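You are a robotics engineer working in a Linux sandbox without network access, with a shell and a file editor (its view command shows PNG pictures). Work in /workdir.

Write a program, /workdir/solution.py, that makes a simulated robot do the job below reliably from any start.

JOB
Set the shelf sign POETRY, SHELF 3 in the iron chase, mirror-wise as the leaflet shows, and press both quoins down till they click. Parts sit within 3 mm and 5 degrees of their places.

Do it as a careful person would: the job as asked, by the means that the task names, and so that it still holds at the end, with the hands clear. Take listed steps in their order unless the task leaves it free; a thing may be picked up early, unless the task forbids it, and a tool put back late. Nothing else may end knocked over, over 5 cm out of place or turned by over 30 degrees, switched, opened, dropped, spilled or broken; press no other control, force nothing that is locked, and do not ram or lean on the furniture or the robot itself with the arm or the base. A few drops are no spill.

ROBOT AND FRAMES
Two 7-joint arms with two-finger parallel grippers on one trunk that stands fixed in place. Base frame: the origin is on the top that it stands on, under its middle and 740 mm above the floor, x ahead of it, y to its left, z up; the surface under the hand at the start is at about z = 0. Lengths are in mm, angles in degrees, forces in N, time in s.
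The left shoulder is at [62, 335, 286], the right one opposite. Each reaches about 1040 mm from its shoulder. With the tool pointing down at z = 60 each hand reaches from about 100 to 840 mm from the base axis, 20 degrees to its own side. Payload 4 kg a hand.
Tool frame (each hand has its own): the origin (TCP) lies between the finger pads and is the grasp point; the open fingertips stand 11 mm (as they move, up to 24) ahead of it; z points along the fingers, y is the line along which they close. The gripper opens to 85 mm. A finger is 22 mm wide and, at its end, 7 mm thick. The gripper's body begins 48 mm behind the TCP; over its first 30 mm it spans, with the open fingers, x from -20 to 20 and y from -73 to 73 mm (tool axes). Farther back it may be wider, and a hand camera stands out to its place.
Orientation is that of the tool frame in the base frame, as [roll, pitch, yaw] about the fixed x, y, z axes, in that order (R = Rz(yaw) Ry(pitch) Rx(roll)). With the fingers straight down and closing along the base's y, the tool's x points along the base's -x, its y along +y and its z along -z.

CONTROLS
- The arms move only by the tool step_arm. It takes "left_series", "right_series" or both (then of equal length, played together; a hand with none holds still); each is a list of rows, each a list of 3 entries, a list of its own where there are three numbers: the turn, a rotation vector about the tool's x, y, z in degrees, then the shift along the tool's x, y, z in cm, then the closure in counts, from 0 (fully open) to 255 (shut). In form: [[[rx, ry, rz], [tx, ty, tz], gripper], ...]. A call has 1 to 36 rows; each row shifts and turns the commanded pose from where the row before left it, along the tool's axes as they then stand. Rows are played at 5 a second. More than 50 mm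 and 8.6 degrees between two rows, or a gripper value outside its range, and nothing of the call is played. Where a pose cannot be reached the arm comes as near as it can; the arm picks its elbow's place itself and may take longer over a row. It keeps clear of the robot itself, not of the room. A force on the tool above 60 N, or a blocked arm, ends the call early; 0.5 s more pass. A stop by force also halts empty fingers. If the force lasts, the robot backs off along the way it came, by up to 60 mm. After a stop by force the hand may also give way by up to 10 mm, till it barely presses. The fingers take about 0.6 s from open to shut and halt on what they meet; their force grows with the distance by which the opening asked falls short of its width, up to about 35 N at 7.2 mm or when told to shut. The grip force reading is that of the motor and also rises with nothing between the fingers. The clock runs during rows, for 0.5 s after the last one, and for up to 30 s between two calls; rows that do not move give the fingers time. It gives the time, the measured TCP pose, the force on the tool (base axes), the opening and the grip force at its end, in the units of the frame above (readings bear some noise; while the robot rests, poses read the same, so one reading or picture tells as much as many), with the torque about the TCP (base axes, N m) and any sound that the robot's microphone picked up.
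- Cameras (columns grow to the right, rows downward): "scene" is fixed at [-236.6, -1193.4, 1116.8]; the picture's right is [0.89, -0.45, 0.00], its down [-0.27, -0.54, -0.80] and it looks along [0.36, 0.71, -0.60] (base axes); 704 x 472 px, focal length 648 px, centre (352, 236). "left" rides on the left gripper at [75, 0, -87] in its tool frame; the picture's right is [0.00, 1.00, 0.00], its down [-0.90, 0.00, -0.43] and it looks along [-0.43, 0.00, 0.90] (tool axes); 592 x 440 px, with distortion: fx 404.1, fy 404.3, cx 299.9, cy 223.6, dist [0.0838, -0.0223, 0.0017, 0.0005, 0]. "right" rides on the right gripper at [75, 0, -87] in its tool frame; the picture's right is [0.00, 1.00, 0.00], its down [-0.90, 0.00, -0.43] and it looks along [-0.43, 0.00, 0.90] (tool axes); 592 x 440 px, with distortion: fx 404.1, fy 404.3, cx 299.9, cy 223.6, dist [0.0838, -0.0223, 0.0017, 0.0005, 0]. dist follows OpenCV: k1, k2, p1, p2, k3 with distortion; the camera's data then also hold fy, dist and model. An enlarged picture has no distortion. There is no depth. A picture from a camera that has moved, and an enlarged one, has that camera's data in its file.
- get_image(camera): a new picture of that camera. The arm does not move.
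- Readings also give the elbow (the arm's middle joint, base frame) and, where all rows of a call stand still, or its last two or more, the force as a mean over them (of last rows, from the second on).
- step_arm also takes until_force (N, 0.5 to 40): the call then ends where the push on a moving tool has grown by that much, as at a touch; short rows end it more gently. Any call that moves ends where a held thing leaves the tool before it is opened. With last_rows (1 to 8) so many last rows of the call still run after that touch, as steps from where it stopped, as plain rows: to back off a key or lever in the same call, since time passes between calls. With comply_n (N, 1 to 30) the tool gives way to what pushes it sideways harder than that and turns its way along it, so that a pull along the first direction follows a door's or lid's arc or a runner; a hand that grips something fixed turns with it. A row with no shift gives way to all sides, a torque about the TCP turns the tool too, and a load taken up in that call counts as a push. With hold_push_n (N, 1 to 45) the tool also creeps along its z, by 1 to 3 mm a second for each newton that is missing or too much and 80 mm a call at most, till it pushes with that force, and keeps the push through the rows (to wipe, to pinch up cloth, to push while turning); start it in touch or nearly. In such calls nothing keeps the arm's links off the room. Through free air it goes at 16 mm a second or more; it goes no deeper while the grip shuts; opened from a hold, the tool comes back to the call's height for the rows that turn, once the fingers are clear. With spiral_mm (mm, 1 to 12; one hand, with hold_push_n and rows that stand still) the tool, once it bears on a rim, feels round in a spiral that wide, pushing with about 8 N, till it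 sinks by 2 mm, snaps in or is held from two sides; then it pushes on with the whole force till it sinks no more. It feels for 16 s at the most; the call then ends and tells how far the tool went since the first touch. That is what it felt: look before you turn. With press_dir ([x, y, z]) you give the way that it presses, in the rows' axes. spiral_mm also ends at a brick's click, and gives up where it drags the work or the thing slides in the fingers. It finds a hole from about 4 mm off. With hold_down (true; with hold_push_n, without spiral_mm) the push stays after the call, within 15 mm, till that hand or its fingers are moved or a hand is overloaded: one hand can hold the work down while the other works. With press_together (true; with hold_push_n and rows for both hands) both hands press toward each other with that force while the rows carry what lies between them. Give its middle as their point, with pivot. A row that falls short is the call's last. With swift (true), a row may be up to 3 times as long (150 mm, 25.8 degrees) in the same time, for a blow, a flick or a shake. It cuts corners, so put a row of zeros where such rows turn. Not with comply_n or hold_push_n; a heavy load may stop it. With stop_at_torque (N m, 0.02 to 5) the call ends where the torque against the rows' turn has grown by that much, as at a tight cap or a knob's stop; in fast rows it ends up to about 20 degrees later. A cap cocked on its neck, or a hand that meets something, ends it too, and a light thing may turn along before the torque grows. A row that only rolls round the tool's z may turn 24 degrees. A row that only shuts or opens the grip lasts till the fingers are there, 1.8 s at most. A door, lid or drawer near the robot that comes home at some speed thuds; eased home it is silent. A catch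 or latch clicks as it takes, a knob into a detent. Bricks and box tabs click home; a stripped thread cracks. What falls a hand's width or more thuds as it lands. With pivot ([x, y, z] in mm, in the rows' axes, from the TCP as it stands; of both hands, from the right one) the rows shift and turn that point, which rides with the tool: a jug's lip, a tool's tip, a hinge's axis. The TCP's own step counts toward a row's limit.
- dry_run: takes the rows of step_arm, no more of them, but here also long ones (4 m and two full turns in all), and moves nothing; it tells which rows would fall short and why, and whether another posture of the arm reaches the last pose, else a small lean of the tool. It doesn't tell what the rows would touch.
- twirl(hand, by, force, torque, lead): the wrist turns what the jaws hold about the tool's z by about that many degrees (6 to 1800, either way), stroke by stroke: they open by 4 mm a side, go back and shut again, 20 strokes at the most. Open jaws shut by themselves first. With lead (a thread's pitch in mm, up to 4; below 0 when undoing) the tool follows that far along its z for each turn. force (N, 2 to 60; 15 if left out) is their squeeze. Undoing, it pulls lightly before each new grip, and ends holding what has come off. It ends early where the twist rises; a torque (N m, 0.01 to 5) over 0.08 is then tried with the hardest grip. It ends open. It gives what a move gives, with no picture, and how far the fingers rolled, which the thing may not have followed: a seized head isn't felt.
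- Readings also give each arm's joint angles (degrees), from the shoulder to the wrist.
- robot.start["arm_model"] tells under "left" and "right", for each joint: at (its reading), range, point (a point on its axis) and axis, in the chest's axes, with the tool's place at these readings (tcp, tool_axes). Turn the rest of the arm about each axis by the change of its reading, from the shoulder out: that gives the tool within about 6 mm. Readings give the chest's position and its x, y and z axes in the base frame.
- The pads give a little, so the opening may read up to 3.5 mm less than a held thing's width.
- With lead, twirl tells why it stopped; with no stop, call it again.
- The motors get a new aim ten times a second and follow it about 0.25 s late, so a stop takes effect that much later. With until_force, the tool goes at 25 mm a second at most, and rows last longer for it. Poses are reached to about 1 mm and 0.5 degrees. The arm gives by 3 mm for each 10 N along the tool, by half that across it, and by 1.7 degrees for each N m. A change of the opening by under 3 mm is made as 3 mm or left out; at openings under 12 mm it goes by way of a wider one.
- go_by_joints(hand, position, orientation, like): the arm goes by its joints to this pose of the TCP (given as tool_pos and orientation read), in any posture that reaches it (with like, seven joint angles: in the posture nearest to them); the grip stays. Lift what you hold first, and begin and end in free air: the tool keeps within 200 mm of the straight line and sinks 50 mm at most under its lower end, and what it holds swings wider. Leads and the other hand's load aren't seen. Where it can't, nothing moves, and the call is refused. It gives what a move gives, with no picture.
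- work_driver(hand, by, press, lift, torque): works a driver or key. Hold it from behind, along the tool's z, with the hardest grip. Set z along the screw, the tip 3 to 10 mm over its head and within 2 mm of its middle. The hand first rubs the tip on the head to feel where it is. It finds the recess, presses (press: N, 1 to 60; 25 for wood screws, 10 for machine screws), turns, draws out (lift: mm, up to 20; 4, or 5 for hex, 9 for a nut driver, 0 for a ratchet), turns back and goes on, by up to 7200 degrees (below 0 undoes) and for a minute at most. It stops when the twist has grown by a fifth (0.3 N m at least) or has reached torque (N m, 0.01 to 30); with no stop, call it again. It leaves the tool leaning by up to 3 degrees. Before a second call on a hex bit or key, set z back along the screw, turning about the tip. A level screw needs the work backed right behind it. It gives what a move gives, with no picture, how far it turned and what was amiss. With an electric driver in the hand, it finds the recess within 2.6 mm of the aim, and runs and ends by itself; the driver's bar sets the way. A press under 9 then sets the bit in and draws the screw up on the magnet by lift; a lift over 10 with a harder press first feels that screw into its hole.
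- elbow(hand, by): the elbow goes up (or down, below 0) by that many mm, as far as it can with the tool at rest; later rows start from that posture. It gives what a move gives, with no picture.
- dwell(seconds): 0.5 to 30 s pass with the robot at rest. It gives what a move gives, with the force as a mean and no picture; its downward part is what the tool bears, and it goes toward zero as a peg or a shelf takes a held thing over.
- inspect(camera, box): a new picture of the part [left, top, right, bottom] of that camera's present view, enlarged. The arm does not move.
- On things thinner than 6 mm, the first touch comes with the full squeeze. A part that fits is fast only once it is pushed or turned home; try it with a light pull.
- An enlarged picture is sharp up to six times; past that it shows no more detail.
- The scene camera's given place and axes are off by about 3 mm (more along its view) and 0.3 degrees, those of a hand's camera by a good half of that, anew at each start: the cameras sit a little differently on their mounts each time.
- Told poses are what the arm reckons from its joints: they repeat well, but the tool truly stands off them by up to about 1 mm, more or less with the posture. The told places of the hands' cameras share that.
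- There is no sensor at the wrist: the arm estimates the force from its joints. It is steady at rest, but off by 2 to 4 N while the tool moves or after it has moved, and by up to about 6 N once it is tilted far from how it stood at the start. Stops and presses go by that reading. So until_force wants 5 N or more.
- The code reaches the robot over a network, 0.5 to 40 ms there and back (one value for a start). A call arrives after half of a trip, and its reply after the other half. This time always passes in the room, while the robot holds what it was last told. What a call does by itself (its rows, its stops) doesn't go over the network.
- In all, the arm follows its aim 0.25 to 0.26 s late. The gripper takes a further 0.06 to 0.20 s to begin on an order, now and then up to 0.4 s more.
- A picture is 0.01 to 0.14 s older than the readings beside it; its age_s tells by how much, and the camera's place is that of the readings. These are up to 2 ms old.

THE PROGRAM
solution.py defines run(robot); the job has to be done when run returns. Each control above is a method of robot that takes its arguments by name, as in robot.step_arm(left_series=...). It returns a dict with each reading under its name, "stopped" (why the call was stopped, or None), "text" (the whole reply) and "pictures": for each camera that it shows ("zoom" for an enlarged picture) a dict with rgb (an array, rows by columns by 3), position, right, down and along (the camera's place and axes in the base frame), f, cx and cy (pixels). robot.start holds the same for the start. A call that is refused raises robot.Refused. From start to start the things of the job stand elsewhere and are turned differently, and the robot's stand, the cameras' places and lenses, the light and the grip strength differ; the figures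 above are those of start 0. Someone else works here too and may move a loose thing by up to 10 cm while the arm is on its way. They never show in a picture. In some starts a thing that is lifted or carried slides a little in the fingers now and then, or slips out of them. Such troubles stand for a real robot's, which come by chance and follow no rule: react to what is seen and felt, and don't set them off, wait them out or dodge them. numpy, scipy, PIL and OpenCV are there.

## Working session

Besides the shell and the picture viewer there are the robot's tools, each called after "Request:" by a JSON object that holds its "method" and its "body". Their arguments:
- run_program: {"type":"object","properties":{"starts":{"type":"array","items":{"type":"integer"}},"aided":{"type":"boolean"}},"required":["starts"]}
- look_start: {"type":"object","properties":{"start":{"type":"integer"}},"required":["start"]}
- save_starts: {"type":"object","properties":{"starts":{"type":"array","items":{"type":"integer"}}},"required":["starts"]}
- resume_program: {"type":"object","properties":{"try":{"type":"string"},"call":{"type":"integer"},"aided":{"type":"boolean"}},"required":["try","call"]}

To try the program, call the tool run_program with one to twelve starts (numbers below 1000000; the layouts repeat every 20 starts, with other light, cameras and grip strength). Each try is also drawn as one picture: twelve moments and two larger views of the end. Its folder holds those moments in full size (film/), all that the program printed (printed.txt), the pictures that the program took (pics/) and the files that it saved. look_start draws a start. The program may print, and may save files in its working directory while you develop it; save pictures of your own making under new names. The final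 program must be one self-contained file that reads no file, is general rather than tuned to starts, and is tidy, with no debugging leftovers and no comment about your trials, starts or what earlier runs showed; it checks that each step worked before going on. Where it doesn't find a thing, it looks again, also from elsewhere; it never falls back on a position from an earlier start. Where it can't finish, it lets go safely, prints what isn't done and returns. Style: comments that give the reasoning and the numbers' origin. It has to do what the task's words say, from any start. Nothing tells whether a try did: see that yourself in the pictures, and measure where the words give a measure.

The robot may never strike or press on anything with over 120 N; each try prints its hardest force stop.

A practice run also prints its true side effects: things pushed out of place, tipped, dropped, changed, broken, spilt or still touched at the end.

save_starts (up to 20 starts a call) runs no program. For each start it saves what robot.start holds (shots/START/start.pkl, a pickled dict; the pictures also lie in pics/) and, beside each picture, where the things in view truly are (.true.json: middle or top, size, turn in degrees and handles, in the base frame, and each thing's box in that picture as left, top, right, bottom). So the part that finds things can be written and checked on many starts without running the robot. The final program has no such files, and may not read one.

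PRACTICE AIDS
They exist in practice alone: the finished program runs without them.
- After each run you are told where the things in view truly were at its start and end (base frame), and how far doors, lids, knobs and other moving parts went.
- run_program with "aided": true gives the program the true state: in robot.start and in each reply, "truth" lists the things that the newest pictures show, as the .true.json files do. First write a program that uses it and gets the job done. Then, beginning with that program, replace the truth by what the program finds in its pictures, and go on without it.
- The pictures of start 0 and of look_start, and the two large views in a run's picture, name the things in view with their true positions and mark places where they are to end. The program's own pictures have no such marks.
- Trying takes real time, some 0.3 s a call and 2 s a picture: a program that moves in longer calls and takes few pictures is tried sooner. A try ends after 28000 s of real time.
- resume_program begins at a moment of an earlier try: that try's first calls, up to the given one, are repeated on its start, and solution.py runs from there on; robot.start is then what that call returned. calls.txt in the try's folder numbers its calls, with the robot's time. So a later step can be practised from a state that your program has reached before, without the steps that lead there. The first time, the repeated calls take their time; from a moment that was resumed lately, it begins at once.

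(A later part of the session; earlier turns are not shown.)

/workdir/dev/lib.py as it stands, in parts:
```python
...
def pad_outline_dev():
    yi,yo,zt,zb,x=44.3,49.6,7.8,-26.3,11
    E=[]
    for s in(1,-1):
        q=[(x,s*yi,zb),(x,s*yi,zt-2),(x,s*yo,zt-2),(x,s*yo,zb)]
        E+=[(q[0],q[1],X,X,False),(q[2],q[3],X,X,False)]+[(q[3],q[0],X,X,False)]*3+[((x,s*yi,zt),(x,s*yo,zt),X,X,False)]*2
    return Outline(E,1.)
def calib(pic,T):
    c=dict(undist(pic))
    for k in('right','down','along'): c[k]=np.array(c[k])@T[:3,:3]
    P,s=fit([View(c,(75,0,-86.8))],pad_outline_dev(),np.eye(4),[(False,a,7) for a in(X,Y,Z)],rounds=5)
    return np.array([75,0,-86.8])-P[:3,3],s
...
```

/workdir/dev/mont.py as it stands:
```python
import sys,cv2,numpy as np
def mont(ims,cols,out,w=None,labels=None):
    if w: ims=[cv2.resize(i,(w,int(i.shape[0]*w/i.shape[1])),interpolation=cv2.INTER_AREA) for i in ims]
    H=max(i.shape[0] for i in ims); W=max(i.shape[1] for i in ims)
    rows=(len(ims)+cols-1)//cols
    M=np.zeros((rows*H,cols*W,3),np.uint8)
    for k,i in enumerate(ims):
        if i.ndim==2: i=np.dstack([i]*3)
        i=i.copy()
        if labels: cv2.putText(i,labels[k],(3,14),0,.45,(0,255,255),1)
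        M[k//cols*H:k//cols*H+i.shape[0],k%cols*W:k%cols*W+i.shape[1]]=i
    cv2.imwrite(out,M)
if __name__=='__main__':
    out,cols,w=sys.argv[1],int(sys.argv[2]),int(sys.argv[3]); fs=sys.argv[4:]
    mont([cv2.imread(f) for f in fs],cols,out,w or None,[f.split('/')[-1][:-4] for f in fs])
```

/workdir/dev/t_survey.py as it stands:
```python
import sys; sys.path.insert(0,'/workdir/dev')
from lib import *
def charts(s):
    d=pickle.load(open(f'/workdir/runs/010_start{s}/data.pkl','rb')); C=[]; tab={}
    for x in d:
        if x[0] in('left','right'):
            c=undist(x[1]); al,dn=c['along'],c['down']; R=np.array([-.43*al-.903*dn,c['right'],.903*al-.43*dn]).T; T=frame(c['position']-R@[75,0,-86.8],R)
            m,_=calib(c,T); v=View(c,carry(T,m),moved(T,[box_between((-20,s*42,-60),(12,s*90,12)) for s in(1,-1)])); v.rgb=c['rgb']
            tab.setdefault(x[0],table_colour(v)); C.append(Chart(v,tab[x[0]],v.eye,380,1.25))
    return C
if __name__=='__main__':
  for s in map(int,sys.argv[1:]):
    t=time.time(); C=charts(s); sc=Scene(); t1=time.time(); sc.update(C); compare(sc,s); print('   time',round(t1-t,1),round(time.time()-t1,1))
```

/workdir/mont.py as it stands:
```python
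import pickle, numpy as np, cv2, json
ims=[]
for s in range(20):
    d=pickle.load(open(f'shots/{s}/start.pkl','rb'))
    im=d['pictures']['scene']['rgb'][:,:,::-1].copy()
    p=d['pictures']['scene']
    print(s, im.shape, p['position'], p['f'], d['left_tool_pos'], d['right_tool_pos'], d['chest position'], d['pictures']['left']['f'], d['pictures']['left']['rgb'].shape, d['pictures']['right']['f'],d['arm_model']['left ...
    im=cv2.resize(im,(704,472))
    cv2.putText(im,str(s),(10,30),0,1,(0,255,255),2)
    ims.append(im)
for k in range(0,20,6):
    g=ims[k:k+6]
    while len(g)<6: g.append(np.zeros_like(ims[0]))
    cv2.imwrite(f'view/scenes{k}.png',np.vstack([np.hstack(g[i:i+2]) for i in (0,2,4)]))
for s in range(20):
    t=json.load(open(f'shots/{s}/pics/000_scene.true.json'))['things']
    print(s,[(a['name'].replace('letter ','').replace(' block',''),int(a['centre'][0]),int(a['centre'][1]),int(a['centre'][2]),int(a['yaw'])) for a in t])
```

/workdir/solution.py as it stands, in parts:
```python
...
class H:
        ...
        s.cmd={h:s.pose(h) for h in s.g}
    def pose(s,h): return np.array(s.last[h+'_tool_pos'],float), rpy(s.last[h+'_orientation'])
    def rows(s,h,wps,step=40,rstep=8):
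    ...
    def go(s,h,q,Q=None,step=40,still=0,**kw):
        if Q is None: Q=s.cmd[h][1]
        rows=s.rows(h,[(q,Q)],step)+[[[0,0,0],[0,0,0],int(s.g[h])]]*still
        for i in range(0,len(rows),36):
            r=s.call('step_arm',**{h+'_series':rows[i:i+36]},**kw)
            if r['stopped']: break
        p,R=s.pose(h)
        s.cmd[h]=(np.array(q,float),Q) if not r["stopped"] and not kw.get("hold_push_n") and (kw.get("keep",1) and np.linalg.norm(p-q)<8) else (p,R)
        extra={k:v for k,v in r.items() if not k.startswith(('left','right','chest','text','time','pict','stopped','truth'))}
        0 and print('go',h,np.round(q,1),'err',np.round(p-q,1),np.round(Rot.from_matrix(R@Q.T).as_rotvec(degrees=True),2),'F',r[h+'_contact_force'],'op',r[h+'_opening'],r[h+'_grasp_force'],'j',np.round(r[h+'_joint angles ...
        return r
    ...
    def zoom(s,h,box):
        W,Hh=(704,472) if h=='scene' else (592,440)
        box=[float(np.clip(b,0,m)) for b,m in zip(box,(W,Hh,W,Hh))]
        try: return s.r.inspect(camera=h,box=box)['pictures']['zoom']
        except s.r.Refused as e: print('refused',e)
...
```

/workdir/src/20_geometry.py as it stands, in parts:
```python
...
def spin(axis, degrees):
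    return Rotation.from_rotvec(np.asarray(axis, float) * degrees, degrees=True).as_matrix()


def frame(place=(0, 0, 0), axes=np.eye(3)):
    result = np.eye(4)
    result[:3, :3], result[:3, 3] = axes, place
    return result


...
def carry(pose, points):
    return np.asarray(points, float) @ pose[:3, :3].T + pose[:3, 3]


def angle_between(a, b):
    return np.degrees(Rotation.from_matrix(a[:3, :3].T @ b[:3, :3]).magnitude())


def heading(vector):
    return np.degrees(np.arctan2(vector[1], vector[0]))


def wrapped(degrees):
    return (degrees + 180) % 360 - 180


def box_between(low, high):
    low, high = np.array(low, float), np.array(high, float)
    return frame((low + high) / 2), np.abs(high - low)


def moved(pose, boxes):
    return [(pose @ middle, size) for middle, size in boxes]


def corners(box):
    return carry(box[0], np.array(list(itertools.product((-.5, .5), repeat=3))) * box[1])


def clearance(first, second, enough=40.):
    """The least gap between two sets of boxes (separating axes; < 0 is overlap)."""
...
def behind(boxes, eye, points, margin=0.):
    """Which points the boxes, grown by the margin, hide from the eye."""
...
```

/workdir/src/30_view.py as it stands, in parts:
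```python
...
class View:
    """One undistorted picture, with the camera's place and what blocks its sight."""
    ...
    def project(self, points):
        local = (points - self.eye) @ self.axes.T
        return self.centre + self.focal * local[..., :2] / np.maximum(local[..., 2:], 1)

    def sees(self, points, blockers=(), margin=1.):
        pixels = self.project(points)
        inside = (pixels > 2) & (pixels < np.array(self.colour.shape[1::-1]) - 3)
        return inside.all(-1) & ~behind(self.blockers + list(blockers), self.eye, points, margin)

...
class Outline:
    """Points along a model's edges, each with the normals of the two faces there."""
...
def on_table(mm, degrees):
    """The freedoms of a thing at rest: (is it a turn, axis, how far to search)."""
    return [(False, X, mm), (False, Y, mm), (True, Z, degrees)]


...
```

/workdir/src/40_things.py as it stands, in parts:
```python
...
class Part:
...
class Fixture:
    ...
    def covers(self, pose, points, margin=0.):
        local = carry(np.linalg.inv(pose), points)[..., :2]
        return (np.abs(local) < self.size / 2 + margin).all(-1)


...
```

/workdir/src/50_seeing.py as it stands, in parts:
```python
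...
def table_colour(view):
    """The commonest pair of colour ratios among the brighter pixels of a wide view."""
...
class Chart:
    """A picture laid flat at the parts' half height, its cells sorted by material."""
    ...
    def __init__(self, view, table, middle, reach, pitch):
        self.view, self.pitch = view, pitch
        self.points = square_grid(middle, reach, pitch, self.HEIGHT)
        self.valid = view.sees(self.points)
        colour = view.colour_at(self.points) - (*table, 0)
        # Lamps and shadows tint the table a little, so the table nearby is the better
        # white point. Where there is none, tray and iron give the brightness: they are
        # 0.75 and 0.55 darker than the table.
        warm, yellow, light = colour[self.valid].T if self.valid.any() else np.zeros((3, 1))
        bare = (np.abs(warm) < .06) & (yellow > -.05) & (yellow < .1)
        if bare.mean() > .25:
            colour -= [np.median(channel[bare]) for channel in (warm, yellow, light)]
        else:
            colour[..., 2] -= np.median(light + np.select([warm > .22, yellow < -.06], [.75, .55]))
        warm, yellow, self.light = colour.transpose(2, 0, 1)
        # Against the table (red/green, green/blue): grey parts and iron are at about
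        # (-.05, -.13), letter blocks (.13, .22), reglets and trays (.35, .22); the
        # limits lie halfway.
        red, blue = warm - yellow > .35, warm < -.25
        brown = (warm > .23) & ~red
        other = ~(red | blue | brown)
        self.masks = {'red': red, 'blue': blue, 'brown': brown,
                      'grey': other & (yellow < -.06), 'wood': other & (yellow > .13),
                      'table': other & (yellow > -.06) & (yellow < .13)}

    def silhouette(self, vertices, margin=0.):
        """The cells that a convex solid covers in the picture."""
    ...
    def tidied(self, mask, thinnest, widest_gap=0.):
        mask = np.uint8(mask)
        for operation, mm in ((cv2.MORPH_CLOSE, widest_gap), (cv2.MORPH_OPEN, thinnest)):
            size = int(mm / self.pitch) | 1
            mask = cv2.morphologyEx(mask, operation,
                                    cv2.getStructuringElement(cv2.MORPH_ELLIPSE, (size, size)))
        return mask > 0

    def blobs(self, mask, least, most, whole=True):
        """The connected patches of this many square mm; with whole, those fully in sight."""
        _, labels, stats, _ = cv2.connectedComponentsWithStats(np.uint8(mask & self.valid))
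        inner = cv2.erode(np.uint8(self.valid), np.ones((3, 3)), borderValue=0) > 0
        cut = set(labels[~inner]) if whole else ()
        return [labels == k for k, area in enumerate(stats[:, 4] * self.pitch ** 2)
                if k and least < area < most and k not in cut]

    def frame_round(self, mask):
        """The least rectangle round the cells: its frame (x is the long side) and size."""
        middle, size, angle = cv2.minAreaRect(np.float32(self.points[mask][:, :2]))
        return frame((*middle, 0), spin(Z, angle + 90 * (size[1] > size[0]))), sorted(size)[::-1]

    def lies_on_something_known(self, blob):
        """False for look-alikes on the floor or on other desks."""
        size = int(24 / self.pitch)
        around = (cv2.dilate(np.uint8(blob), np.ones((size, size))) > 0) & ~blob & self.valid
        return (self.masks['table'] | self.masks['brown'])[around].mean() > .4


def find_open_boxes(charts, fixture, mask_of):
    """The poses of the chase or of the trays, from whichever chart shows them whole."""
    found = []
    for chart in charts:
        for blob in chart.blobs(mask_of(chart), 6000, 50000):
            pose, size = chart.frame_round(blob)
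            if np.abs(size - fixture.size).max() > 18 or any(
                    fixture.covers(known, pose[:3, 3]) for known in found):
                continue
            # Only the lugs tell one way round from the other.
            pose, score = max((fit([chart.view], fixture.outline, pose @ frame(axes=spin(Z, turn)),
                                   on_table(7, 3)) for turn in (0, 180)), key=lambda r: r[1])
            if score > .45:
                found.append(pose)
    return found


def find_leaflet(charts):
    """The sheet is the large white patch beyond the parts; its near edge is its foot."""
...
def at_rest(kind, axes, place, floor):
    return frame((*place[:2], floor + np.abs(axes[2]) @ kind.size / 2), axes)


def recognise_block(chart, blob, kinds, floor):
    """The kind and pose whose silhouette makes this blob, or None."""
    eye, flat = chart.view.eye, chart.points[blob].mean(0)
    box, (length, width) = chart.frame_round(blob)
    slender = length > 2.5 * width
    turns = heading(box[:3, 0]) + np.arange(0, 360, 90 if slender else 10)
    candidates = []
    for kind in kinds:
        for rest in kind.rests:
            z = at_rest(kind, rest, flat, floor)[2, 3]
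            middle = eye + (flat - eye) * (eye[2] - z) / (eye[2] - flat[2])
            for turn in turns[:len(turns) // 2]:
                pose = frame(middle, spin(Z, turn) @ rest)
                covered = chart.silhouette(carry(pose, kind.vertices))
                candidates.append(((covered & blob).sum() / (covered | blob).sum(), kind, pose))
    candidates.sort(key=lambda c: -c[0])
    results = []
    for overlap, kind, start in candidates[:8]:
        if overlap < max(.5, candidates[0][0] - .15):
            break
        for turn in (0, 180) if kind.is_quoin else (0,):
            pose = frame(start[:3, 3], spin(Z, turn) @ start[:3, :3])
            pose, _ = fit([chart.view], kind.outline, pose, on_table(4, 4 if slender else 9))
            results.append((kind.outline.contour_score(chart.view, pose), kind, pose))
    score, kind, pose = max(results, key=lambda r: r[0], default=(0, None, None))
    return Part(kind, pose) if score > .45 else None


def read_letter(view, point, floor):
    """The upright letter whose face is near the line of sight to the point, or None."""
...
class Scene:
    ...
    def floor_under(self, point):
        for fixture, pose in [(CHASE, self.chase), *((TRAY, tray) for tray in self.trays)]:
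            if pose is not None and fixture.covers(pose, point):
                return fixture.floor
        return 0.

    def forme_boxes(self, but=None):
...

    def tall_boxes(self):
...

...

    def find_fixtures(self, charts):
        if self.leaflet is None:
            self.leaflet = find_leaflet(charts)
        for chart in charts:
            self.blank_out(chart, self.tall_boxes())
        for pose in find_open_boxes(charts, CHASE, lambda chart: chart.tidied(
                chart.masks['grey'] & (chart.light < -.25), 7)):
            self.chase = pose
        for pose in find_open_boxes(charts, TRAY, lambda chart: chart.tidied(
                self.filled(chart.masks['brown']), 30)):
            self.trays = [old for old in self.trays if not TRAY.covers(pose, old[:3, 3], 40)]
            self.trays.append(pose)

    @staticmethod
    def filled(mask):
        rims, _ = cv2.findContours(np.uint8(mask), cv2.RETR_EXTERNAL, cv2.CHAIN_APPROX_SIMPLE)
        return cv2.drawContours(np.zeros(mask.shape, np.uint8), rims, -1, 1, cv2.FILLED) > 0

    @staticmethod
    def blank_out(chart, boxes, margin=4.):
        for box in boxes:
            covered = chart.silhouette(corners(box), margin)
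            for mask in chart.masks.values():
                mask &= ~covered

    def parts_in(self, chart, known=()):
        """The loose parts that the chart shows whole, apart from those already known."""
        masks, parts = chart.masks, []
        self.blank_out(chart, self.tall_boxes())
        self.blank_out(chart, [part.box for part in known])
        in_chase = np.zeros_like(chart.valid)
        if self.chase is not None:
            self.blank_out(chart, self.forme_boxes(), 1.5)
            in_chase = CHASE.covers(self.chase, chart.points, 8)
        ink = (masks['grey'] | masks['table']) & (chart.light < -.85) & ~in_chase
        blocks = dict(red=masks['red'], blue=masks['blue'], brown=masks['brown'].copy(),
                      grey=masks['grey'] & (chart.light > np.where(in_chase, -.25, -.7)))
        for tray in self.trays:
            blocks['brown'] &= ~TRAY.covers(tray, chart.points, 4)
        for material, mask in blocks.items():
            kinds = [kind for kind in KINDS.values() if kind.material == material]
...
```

```bash
cd /workdir; python3 - <<'E'
import re
s=open('src/50_seeing.py').read()
# blobs: whole test with a margin
old=s[s.index("    def blobs(self, mask, least, most, whole=True):"):s.index("    def frame_round(self, mask):")]
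new='''    def blobs(self, mask, least, most, whole=True):
        """The connected patches of this many square mm; with whole, those fully in sight."""
        _, labels, stats, _ = cv2.connectedComponentsWithStats(np.uint8(mask & self.valid))
        cut = set(labels[self.inset < 3]) if whole else ()
        return [labels == k for k, area in enumerate(stats[:, 4] * self.pitch ** 2)
                if k and least < area < most and k not in cut]

'''
s=s.replace(old,new)
s=s.replace('''        self.valid = view.sees(self.points)
''','''        self.valid = view.sees(self.points)
        self.inset = pitch * cv2.distanceTransform(np.pad(np.uint8(self.valid), 1),
                                                   cv2.DIST_L2, 3)[1:-1, 1:-1]
''')
old=s[s.index("    def lies_on_something_known(self, blob):"):s.index("def find_open_boxes")]
new='''    def is_on_the_table(self, patch):
        """False for the table's own rim, and for look-alikes on the floor or other desks."""
        size = int(24 / self.pitch)
        around = (cv2.dilate(np.uint8(patch), np.ones((size, size))) > 0) & ~patch & self.valid
        return self.masks['table'][around].sum() > .6 * (around & ~self.taken).sum()

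    def set_aside(self, boxes, margin):
        """Leave out the cells that these known things cover."""
        for box in boxes:
            self.taken |= self.silhouette(corners(box), margin)
        for mask in self.masks.values():
            mask &= ~self.taken

    def shows(self, box):
        points = corners((box[0], box[1] + 8))
        middle, reach = self.points.mean((0, 1)), np.ptp(self.points[..., 0]) / 2
        return self.view.sees(points).all() and np.abs(points - middle)[:, :2].max() < reach


'''
s=s.replace(old,new)
s=s.replace('''        red, blue = warm - yellow > .35, warm < -.25
''','''        self.taken = np.zeros_like(self.valid)
        red, blue = warm - yellow > .35, warm < -.25
''')
s=s[:s.index("    def find_fixtures(self, charts):")]+'''    def find_fixtures(self, charts):
        """Find leaflet, chase and trays in wide views. One that none shows stays as it was."""
        leaflet = find_leaflet(charts)
        self.leaflet = self.leaflet if leaflet is None else leaflet
        for chart in charts:
            chart.set_aside(self.tall_boxes(), 4)
        # What is set in the chase, or lies in a tray, leaves holes in its colour.
        for pose in find_open_boxes(charts, CHASE, lambda chart: chart.tidied(filled(
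                chart.tidied(chart.masks['grey'] & (chart.light < -.25), 4)), 30)):
            self.chase = pose
        for pose in find_open_boxes(charts, TRAY, lambda chart: chart.tidied(filled(
                chart.masks['brown']), 30)):
            self.trays = [old for old in self.trays if not TRAY.covers(pose, old[:3, 3], 40)]
            self.trays.append(pose)

    def patches(self, chart):
        """The material and the cells of whatever in the chart may be a loose part."""
        chart.set_aside(self.tall_boxes(), 4)
        masks, in_chase = chart.masks, np.zeros_like(chart.valid)
        if self.chase is not None:
            chart.set_aside(self.forme_boxes(), 1.5)
            in_chase = CHASE.covers(self.chase, chart.points, 4)
        chart.taken |= in_chase
        blocks = dict(red=masks['red'], blue=masks['blue'], brown=masks['brown'].copy(),
                      grey=masks['grey'] & (chart.light > np.where(in_chase, -.25, -.7)))
        for tray in self.trays:
            chart.taken |= TRAY.covers(tray, chart.points, 4)
            blocks['brown'] &= ~TRAY.covers(tray, chart.points, 4)
        for material, mask in blocks.items():
            for blob in chart.blobs(chart.tidied(mask, 7), 170, 5000):
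                yield material, blob
        # Letters may touch, so theirs are not blobs but the spots where wood is densest.
        ink = (masks['grey'] | masks['table']) & (chart.light < -.85) & ~in_chase
        wood = chart.tidied(masks['wood'] | ink, 8, 5) & chart.valid
        size = int(21 / chart.pitch)
        density = cv2.GaussianBlur(cv2.blur(np.float32(wood), (size, size)), (0, 0), size / 6)
        while density.max() > .5:
            cell = np.unravel_index(density.argmax(), density.shape)
            distance = np.linalg.norm(chart.points - chart.points[cell], axis=2)
            density[distance < 20] = 0
            near = wood & (distance < 24)
            if chart.inset[near].min() > 3 and masks['wood'][near].mean() > .25:
                yield 'wood', near

    def update(self, charts, doubted=()):
        """Drop the loose parts that are gone or doubted, and add those newly in sight."""
        def stays(part):
            views = [chart.view for chart in charts if chart.shows(part.box)]
            if not views:
                return True
            if part in doubted or part.kind is LUMP:
                return False
            return fit(views, part.kind.outline, part.pose, on_table(3, 4), rounds=3)[1] > .5

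        def slant(sighting):
            chart, _, patch = sighting
            ray = chart.points[patch].mean(0) - chart.view.eye
            return np.hypot(*ray[:2]) / -ray[2]

        self.loose = [part for part in self.loose if stays(part)]
        unknown = []
        # A part is taken from the view that looks most steeply down on it.
        sightings = [(chart, *patch) for chart in charts for patch in self.patches(chart)]
        for chart, material, patch in sorted(sightings, key=slant):
            middle = chart.points[patch].mean(0)
            floor = self.floor_under(middle)
            known = behind([part.box for part in self.loose], chart.view.eye,
                           chart.points[patch] - Chart.HEIGHT * Z / 2, 5)
            if known.mean() > .6 or not (floor or chart.is_on_the_table(patch)):
                continue
            part = (read_letter(chart.view, middle, floor) if material == 'wood'
                    else recognise_block(chart, patch, material, floor))
            if part is None:
                unknown.append(Part(LUMP, at_rest(LUMP, np.eye(3), middle, floor)))
            elif clearance([part.box], [other.box for other in self.loose]) > -4:
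                self.loose.append(part)
        for lump in unknown:
            if clearance([lump.box], [other.box for other in self.loose]) > -12:
                self.loose.append(lump)
'''
s=s.replace('''def find_open_boxes(''','''def filled(mask):
    rims, _ = cv2.findContours(np.uint8(mask), cv2.RETR_EXTERNAL, cv2.CHAIN_APPROX_SIMPLE)
    return cv2.drawContours(np.zeros(mask.shape, np.uint8), rims, -1, 1, cv2.FILLED) > 0


def find_open_boxes(''')
s=s.replace("def recognise_block(chart, blob, kinds, floor):","def recognise_block(chart, blob, material, floor):")
s=s.replace("""    for kind in kinds:
        for rest in kind.rests:""","""    for kind in (kind for kind in KINDS.values() if kind.material == material):
        for rest in kind.rests:""")
open('src/50_seeing.py','w').write(s)
l=open('dev/lib.py').read()
l=l.replace("""    P,s=fit([View(c,(75,0,-86.8))],pad_outline_dev(),np.eye(4),[(False,a,7) for a in(X,Y,Z)],rounds=5)""","""    P,s=max((fit([View(c,(75,0,-86.8))],pad_outline_dev(),frame(z*Z),[(False,a,5) for a in(X,Y,Z)],rounds=5) for z in(-4,0,4)),key=lambda r:r[1])""")
open('dev/lib.py','w').write(l)
E
python3 dev/t_survey.py 100 101 102 103 104 105 > /tmp/a.txt & python3 dev/t_survey.py 106 107 108 109 110 111 > /tmp/b.txt; wait; cat /tmp/a.txt /tmp/b.txt | cut -c1-700
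```

```text
100 missing {'A': 1, 'N': 1, 'R': 1, 'S': 1, 'Y': 1} extra [('word space', [484.0, 240.0]), ('P', [201.0, -148.0]), ('P', [590.0, -142.0]), ('word space', [593.0, -80.0])] trays 0 leaf None err [1.89 0.6 ] [2.83 1.41] ['NO CHASE', 'quad [-1.6  1.6 -3. ] 90', 'MISS R [391.0, -201.0, 18.0]', 'MISS Y [472.0, -232.0, 18.0]', 'MISS S [592.0, -138.0, 12.0]']
   time 1.3 5.5
101 missing {'A': 1, 'E': 1, 'L': 1, 'N': 1, 'Y': 1, 'quad': 1} extra [('something', [382.0, 67.0]), ('something', [541.0, -338.0]), ('something', [586.0, 96.0])] trays 0 leaf None err [1.66 0.83] [2.8  2.15] ['NO CHASE', 'MISS E [215.0, 162.0, 12.0]', 'MISS Y [447.0, -380.0, 18.0]', 'MISS quad [539.0, -342.0, 9.0]', 'MISS L [434.0, 190.0, 18.0]', 'word space [-2.6 -1.1 -0.5] 89']
   time 1.3 5.4
102 missing {'A': 1, 'F': 1, 'L': 1, 'N': 1, 'O': 1, 'quad': 1} extra [('something', [644.0, 377.0])] trays 0 leaf None err [1.2  1.12] [2.17 2.83] ['NO CHASE', 'MISS quad [640.0, 379.0, 9.0]', 'MISS O [462.0, -276.0, 18.0]', 'MISS L [382.0, 424.0, 18.0]', 'MISS F [444.0, 377.0, 18.0]']
   time 1.1 5.0
103 missing {'A': 1, 'E': 1, 'L': 1, 'N': 1, 'R': 1, 'Y': 1, 'quad': 1} extra [('something', [581.0, 253.0])] trays 0 leaf None err [2.27 0.89] [3.27 3.53] ['NO CHASE', 'quad [-2.8 -1.  -0.5] 0', 'MISS R [475.0, -311.0, 18.0]', 'MISS Y [488.0, -154.0, 18.0]', 'MISS quad [410.0, -171.0, 15.0]', 'H [-2.  -2.6 -0.5] 0', 'MISS E [459.0, 325.0, 18.0]', 'MISS L [406.0, 365.0, 18.0]', 'word space [-2.9 -0.7 -0.5] 4']
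   time 1.1 4.9
104 missing {'A': 1, 'N': 1} extra [] trays 0 leaf None err [1.65 1.32] [3.48 6.46] ['NO CHASE', 'quad [ 0.7 -1.6 -0.5] 6', 'E [ 2.3 -2.6 -0.5] 2', 'H [ 2.5 -1.7 -0.5] 3', 'MISS E [234.0, 84.0, 12.0]']
   time 1.1 5.5
105 missing {'A': 1, 'F': 1, 'N': 1, 'T': 1} extra [('word space', [296.0, 110.0]), ('word space', [583.0, -270.0])] trays 0 leaf None err [1.03 0.72] [1.74 2.75] ['NO CHASE', 'quad [ 0.6  1.3 -3. ] 90', 'MISS T [390.0, -328.0, 18.0]', 'MISS F [453.0, 164.0, 18.0]']
   time 1.0 5.3
106 missing {'3': 1, 'A': 1, 'E': 1, 'N': 1, 'P': 1, 'T': 1} extra [('something', [653.0, -85.0])] trays 0 leaf None err [1.29 0.99] [2.27 2.44] ['NO CHASE', 'MISS P [393.0, -337.0, 18.0]', 'MISS E [381.0, 354.0, 18.0]', 'MISS T [44.0, -113.0, 12.0]', 'quad [-1.8 -0.1  8. ] 90', 'MISS 3 [356.0, -160.0, 18.0]']
   time 1.4 4.8
107 missing {'A': 1, 'F': 1, 'N': 1, 'T': 1, 'quad': 2} extra [('L', [513.0, 398.0]), ('L', [245.0, 413.0]), ('something', [564.0, 271.0]), ('something', [576.0, -89.0]), ('something', [653.0, -26.0]), ('something', [652.0, -74.0])] trays 0 leaf None err [1.78 0.88] [2.59 2.82] ['NO CHASE', 'MISS quad [356.0, 398.0, 15.0]', 'MISS T [54.0, 108.0, 12.0]', 'MISS quad [403.0, -298.0, 15.0]', 'MISS F [244.0, 425.0, 12.0]']
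   time 1.2 5.6
108 missing {'A': 1, 'N': 1, 'Y': 1, 'long reglet': 1, 'quad': 1} extra [('short reglet', [273.0, -305.0]), ('short reglet', [543.0, -112.0])] trays 0 leaf None err [1.35 1.1 ] [2.7  2.61] ['NO CHASE', 'MISS quad [406.0, 256.0, 15.0]', 'MISS T [355.0, -363.0, 18.0]', 'MISS Y [175.0, -295.0, 12.0]', 'MISS quad [634.0, -345.0, 9.0]']
   time 1.1 5.9
109 missing {'A': 1, 'E': 1, 'F': 1, 'N': 1, 'P': 1, 'quad': 1} extra [] trays 0 leaf None err [0.8  1.02] [1.51 2.33] ['NO CHASE', 'MISS P [387.0, -318.0, 18.0]', 'MISS E [430.0, 181.0, 18.0]', 'MISS quad [469.0, -288.0, 15.0]', 'H [-0.5  0.3 -0.5] 180', 'MISS L [442.0, 275.0, 18.0]', 'MISS F [102.0, 150.0, 12.0]', 'word space [-1.5 -0.3 -0.5] 89']
   time 1.1 4.8
110 missing {'A': 1, 'H': 1, 'L': 1, 'N': 1, 'Y': 1, 'quad': 1} extra [] trays 0 leaf None err [2.08 0.67] [3.35 1.39] ['NO CHASE', 'MISS quad [409.0, 149.0, 15.0]', 'MISS Y [398.0, -261.0, 18.0]', 'MISS H [465.0, 195.0, 18.0]', 'MISS L [382.0, 293.0, 18.0]', 'word space [-3.3  0.  -0.5] 1']
   time 1.1 5.3
111 missing {'A': 1, 'N': 1, 'S': 1} extra [('something', [407.0, -642.0]), ('something', [603.0, 105.0])] trays 0 leaf None err [1.2  0.92] [2.72 2.14] ['NO CHASE', 'quad [ 2.2 -0.5 -3. ] 90', 'MISS S [385.0, -390.0, 18.0]', 'H [ 0.8  2.6 -0.5] 178']
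   time 1.1 6.0
```

```bash
cd /workdir; cat > src/60_hand.py <<'E'


# ---------------------------------------------------------------------------
# The hands. Their fingers always close along a level line, so a pose is a place,
# a yaw (the way to the camera's side) and a tilt about that line.
# ---------------------------------------------------------------------------

SHOULDER = np.array([62., 335, 286])    # the left one
WRIST = 310.                            # behind the TCP, from the arm model
STRETCH = (255, 715)                    # wrist to shoulder: the elbow's range, less 20
TWIST = 160                             # yaw against the arm's plane: the last joint's range
CAMERA = np.array([75, 0, -87.])
WIDE_OPEN = 85.
PAD_WIDTH, PAD_THICKNESS = 22., 7.5
# The gripper's scale, as the robot reads it: (opening, counts).
COUNTS = ((0, 255), (8.4, 230), (18, 200), (35, 150), (52.2, 100), (68.4, 50), (85, 0))


class Mishap(Exception):
    """A step went otherwise than meant; looking again may put it right."""


class Stuck(Exception):
    """There is no way on."""


def pointing(place, yaw, tilt=0.):
    return frame(place, spin(Z, yaw) @ np.diag([1, -1, -1]) @ spin(Y, tilt))


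def yaw_and_tilt(pose):
    return heading(pose[:3, 1]) + 90, np.degrees(np.arctan2(pose[2, 0], -pose[2, 2]))


def tip_ahead(opening):
    """The fingers swing on 57 mm links: 11 mm ahead of the TCP when open, 24 when shut."""
    return np.sqrt(57.1 ** 2 - (opening / 2 - 6) ** 2) - 32.85


def finger_boxes(opening):
    """Pads, the fingers' backs and their knuckles, in the tool frame."""
    tip, inner = tip_ahead(opening), opening / 2
    return [box_between((-x, side * y0, tip - z0), (x, side * y1, tip - z1))
            for side in (-1, 1) for x, y0, y1, z0, z1 in (
                (PAD_WIDTH / 2, inner, inner + PAD_THICKNESS, 0, 37),
                (7.5, inner, inner + 13.5, 6, 37),
                (14, inner - 12, inner + 32, 36, 65))]


def hand_boxes(opening):
    """The fingers, then body, palm, wrist, and the camera with its bracket."""
    body = max(64, opening / 2 + 31)
    return finger_boxes(opening) + [
        box_between((-20, -body, -78), (20, body, tip_ahead(opening) - 55)),
        box_between((-38, -43, -150), (38, 43, -72)),
        box_between((-47, -47, -WRIST), (47, 47, -150)),
        box_between((0, -48, -185), (75, 48, -140)),
        box_between(CAMERA - 20, CAMERA + 20)]


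def pad_outline():
    """The light strips on the wide open pads. Their short ends count more: they fix x."""
    edges = []
    for side in (-1, 1):
        def edge(y0, z0, y1, z1):
            return [((11, side * y0, z0), (11, side * y1, z1), X, X, False)]
        edges += edge(44.3, -26.3, 44.3, 5.8) + edge(49.6, -26.3, 49.6, 5.8)
        edges += 3 * edge(44.3, -26.3, 49.6, -26.3) + 2 * edge(44.3, 7.8, 49.6, 7.8)
    return Outline(edges, 1)


class Hand:
    STILL = [[0, 0, 0], [0, 0, 0]]

    def __init__(self, robot, name):
        self.robot, self.name, self.readings = robot, name, robot.start
        self.side = 1 if name == 'left' else -1
        self.shoulder = SHOULDER * (1, self.side, 1)
        self.aim = self.pose        # rows are steps from the commanded pose, so it is tracked
        self.counts = 0
        self.eye = CAMERA           # the camera's place in the tool frame
        self.table = None           # the table's colour as this camera renders it

    def read(self, what):
        return self.readings[f'{self.name}_{what}']

    @property
    def pose(self):
        axes = Rotation.from_euler('xyz', self.read('orientation'), degrees=True).as_matrix()
        return frame(self.read('tool_pos'), axes)

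    # -- looking

    def picture(self, box=(0, 0, 592, 440)):
        """Enlarged pictures come without distortion, even those of the whole view."""
        return self.robot.inspect(camera=self.name, box=list(box))['pictures']['zoom']

    def view(self, zoom_on=None):
        pose = self.pose
        fingers = moved(pose, finger_boxes(self.read('opening')))
        view = View(self.picture(), carry(pose, self.eye), fingers)
        if zoom_on is None:
            return view
        pixels = view.project(corners(zoom_on))
        low, high = pixels.min(0) - 25, pixels.max(0) + 25
        box = np.clip([*low, *high], (0, 0, 60, 60), (532, 380, 592, 440))
        return View(self.picture(box.tolist()), view.eye, fingers)

    def calibrate(self):
        """The camera sits up to 5 mm off its given place; the open pads show by how much."""
        picture = dict(self.picture())
        self.table = table_colour(View(picture, CAMERA))
        for axis in ('right', 'down', 'along'):
            picture[axis] = np.array(picture[axis]) @ self.pose[:3, :3]
        pads, score = max((fit([View(picture, CAMERA)], pad_outline(), frame(z * Z),
                               [(False, axis, 5) for axis in (X, Y, Z)], rounds=5)
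                           for z in (-4, 0, 4)), key=lambda result: result[1])
        if score > .6:
            self.eye = CAMERA - pads[:3, 3]

    # -- planning ways. In polar terms round the shoulder a way neither cuts in too near
    # it nor winds the last joint past its end.

    def polar(self, pose, twist_near=0.):
        out = pose[:3, 3] - self.shoulder
        yaw, tilt = yaw_and_tilt(pose)
        twist = twist_near + wrapped(yaw - heading(out) - twist_near)
        return np.array([np.hypot(*out[:2]), heading(out), pose[2, 3], twist, tilt])

    def from_polar(self, radius, azimuth, z, twist, tilt):
        place = self.shoulder * (X + Y) + spin(Z, azimuth) @ (radius, 0, z)
        return pointing(place, azimuth + twist, tilt)

    @property
    def twist(self):
        """The last joint tells which way round the hand is wound."""
        return self.polar(self.aim, -self.side * self.read('joint angles')[6])[3]

    def strain(self, pose):
        """A rough price for holding this pose; infinite where it is plainly out of reach."""
        wrist = carry(pose, -WRIST * Z) - self.shoulder
        stretch, twist = np.linalg.norm(wrist), abs(self.polar(pose)[3])
        if not STRETCH[0] < stretch < STRETCH[1] or np.hypot(*wrist[:2]) < 200 or twist > TWIST:
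            return np.inf
        return max(0, abs(stretch - 480) - 150) / 8 + max(0, twist - 110) / 8

    def route(self, start, goal, obstacles, boxes, twist=0.):
        """Poses from start to goal that keep the boxes (tool frame) clear, or None."""
        ends = self.polar(start, twist), self.polar(goal)
        # No gap is asked on the way that the two ends don't have themselves.
        gap = min(10, *(clearance(moved(end, boxes), obstacles) - 1 for end in (start, goal)))
        detours = [[]] + [[(min(end[0], radius) if radius < 450 else radius, end[1],
                            max(end[2], height), end[3], 0) for end in ends]
                          for height in (0, 160, 300) for radius in (380, 450, 300)]
        for detour in detours:
            stops, poses = np.array([ends[0], *detour, ends[1]]), []
            for a, b in zip(stops, stops[1:]):
                steps = 1 + int(np.abs((b - a) / (40, 5, 40, 14, 7)).max())
                poses += [self.from_polar(*(a + (b - a) * (k + 1) / steps)) for k in range(steps)]
            stretches = [np.linalg.norm(carry(pose, -WRIST * Z) - self.shoulder) for pose in poses]
            if (STRETCH[0] - 10 < min(stretches) and max(stretches) < STRETCH[1] + 10
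                    and all(clearance(moved(pose, boxes), obstacles) >= gap for pose in poses)):
                return poses[:-1] + [goal]
        return None

    def rows(self, poses, mm=45., degrees=8.):
        """The rows from the present aim through the poses. A mere roll may be faster."""
        rows, here = [], self.aim
        for pose in poses:
            turn = Rotation.from_matrix(here[:3, :3].T @ pose[:3, :3]).as_rotvec(degrees=True)
            shift = pose[:3, 3] - here[:3, 3]
            count = 1 + int(max(np.linalg.norm(shift) / mm, np.linalg.norm(turn) / degrees))
            axes = here[:3, :3]
            for _ in range(count):
                rows.append([(turn / count).tolist(), (shift @ axes / count / 10).tolist(),
                             self.counts])
                axes = axes @ spin(turn / count, 1)
            here = pose
        return rows

    def can_follow(self, poses):
        """The robot's own word on joint limits and on keeping clear of itself."""
        some = [*poses[:-1:1 + len(poses) // 30], poses[-1]]
        try:
            reply = self.robot.dry_run(**{f'{self.name}_series': self.rows(some, 1e4, 170)})
        except self.robot.Refused:
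            return False
        return 'every row is in reach' in reply['text']

    # -- moving

    def play(self, rows, **options):
        """Play rows, 36 a call; return why they were stopped, if they were."""
        for first in range(0, len(rows), 36):
            self.readings = self.robot.step_arm(
                **{f'{self.name}_series': rows[first:first + 36]}, **options)
            if self.readings['stopped']:
                self.aim = self.pose
                return self.readings['stopped']
        return None

    def move(self, poses, mm=45., **options):
        """Go through the poses; return what kept the hand from the last one, if anything."""
        stopped = self.play(self.rows(poses, mm), **options)
        if stopped:
            return stopped
        self.aim, pose = poses[-1], self.pose
        if np.linalg.norm((pose - self.aim)[:3, 3]) > 8 or angle_between(pose, self.aim) > 4:
            self.aim = pose
            return 'it fell short'
        return None

    def go(self, poses, mm=45., **options):
        """Move through free air."""
        stopped = self.move(poses, mm, **options)
        if stopped:
            raise Mishap(f'the {self.name} hand stopped: {stopped}')
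        # Friction leaves the arm up to 1 mm off its aim at random, while a stop leaves
        # the tracked aim off for good. Taking a part of each miss sorts out the two.
        turn = Rotation.from_matrix(self.pose[:3, :3] @ self.aim[:3, :3].T).as_rotvec(degrees=True)
        self.aim = frame(.7 * self.aim[:3, 3] + .3 * self.pose[:3, 3],
                         spin(turn, .3) @ self.aim[:3, :3])

    def set_opening(self, opening, now=True):
        """Without now, the fingers go there during the next move."""
        self.counts = int(round(np.interp(opening, *zip(*COUNTS))))
        if now:
            self.play([[*self.STILL, self.counts]])
E
cat > dev/build.py <<'E'
import glob,sys
s=''.join(open(f).read() for f in sorted(glob.glob('/workdir/src/*.py')))
for f in sys.argv[1:]: s+='\n\n'+open(f).read()
open('/workdir/solution.py','w').write(s); print(len(s.splitlines()),'lines')
E
cat > dev/collect.py <<'E'
import pickle
def run(robot):
    hands=[Hand(robot,n) for n in('left','right')]; D=[]
    def go(h,p):
        r=h.route(h.aim,p,ROBOT_BOXES,hand_boxes(85),h.twist); ok=h.can_follow(r)
        s=h.move(r)
        if s or not ok: print(h.name,p[:3,3],ok,s,h.read('joint angles'))
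    P=lambda h,y:pointing((360,h.side*y,410),-90*h.side,22)
    for h in hands: go(h,P(h,490))
    for h in hands:
        for y in(110,300,490):
            go(h,P(h,y))
            if y==110: h.calibrate()
            D.append((h.name,h.picture(),h.pose,h.eye,h.table,h.read('opening')))
    pickle.dump(D,open('data.pkl','wb'))
    print([h.eye.round(1) for h in hands],hands[1].readings['time_s'])
E
python3 dev/build.py dev/collect.py
```

```text
969 lines
```

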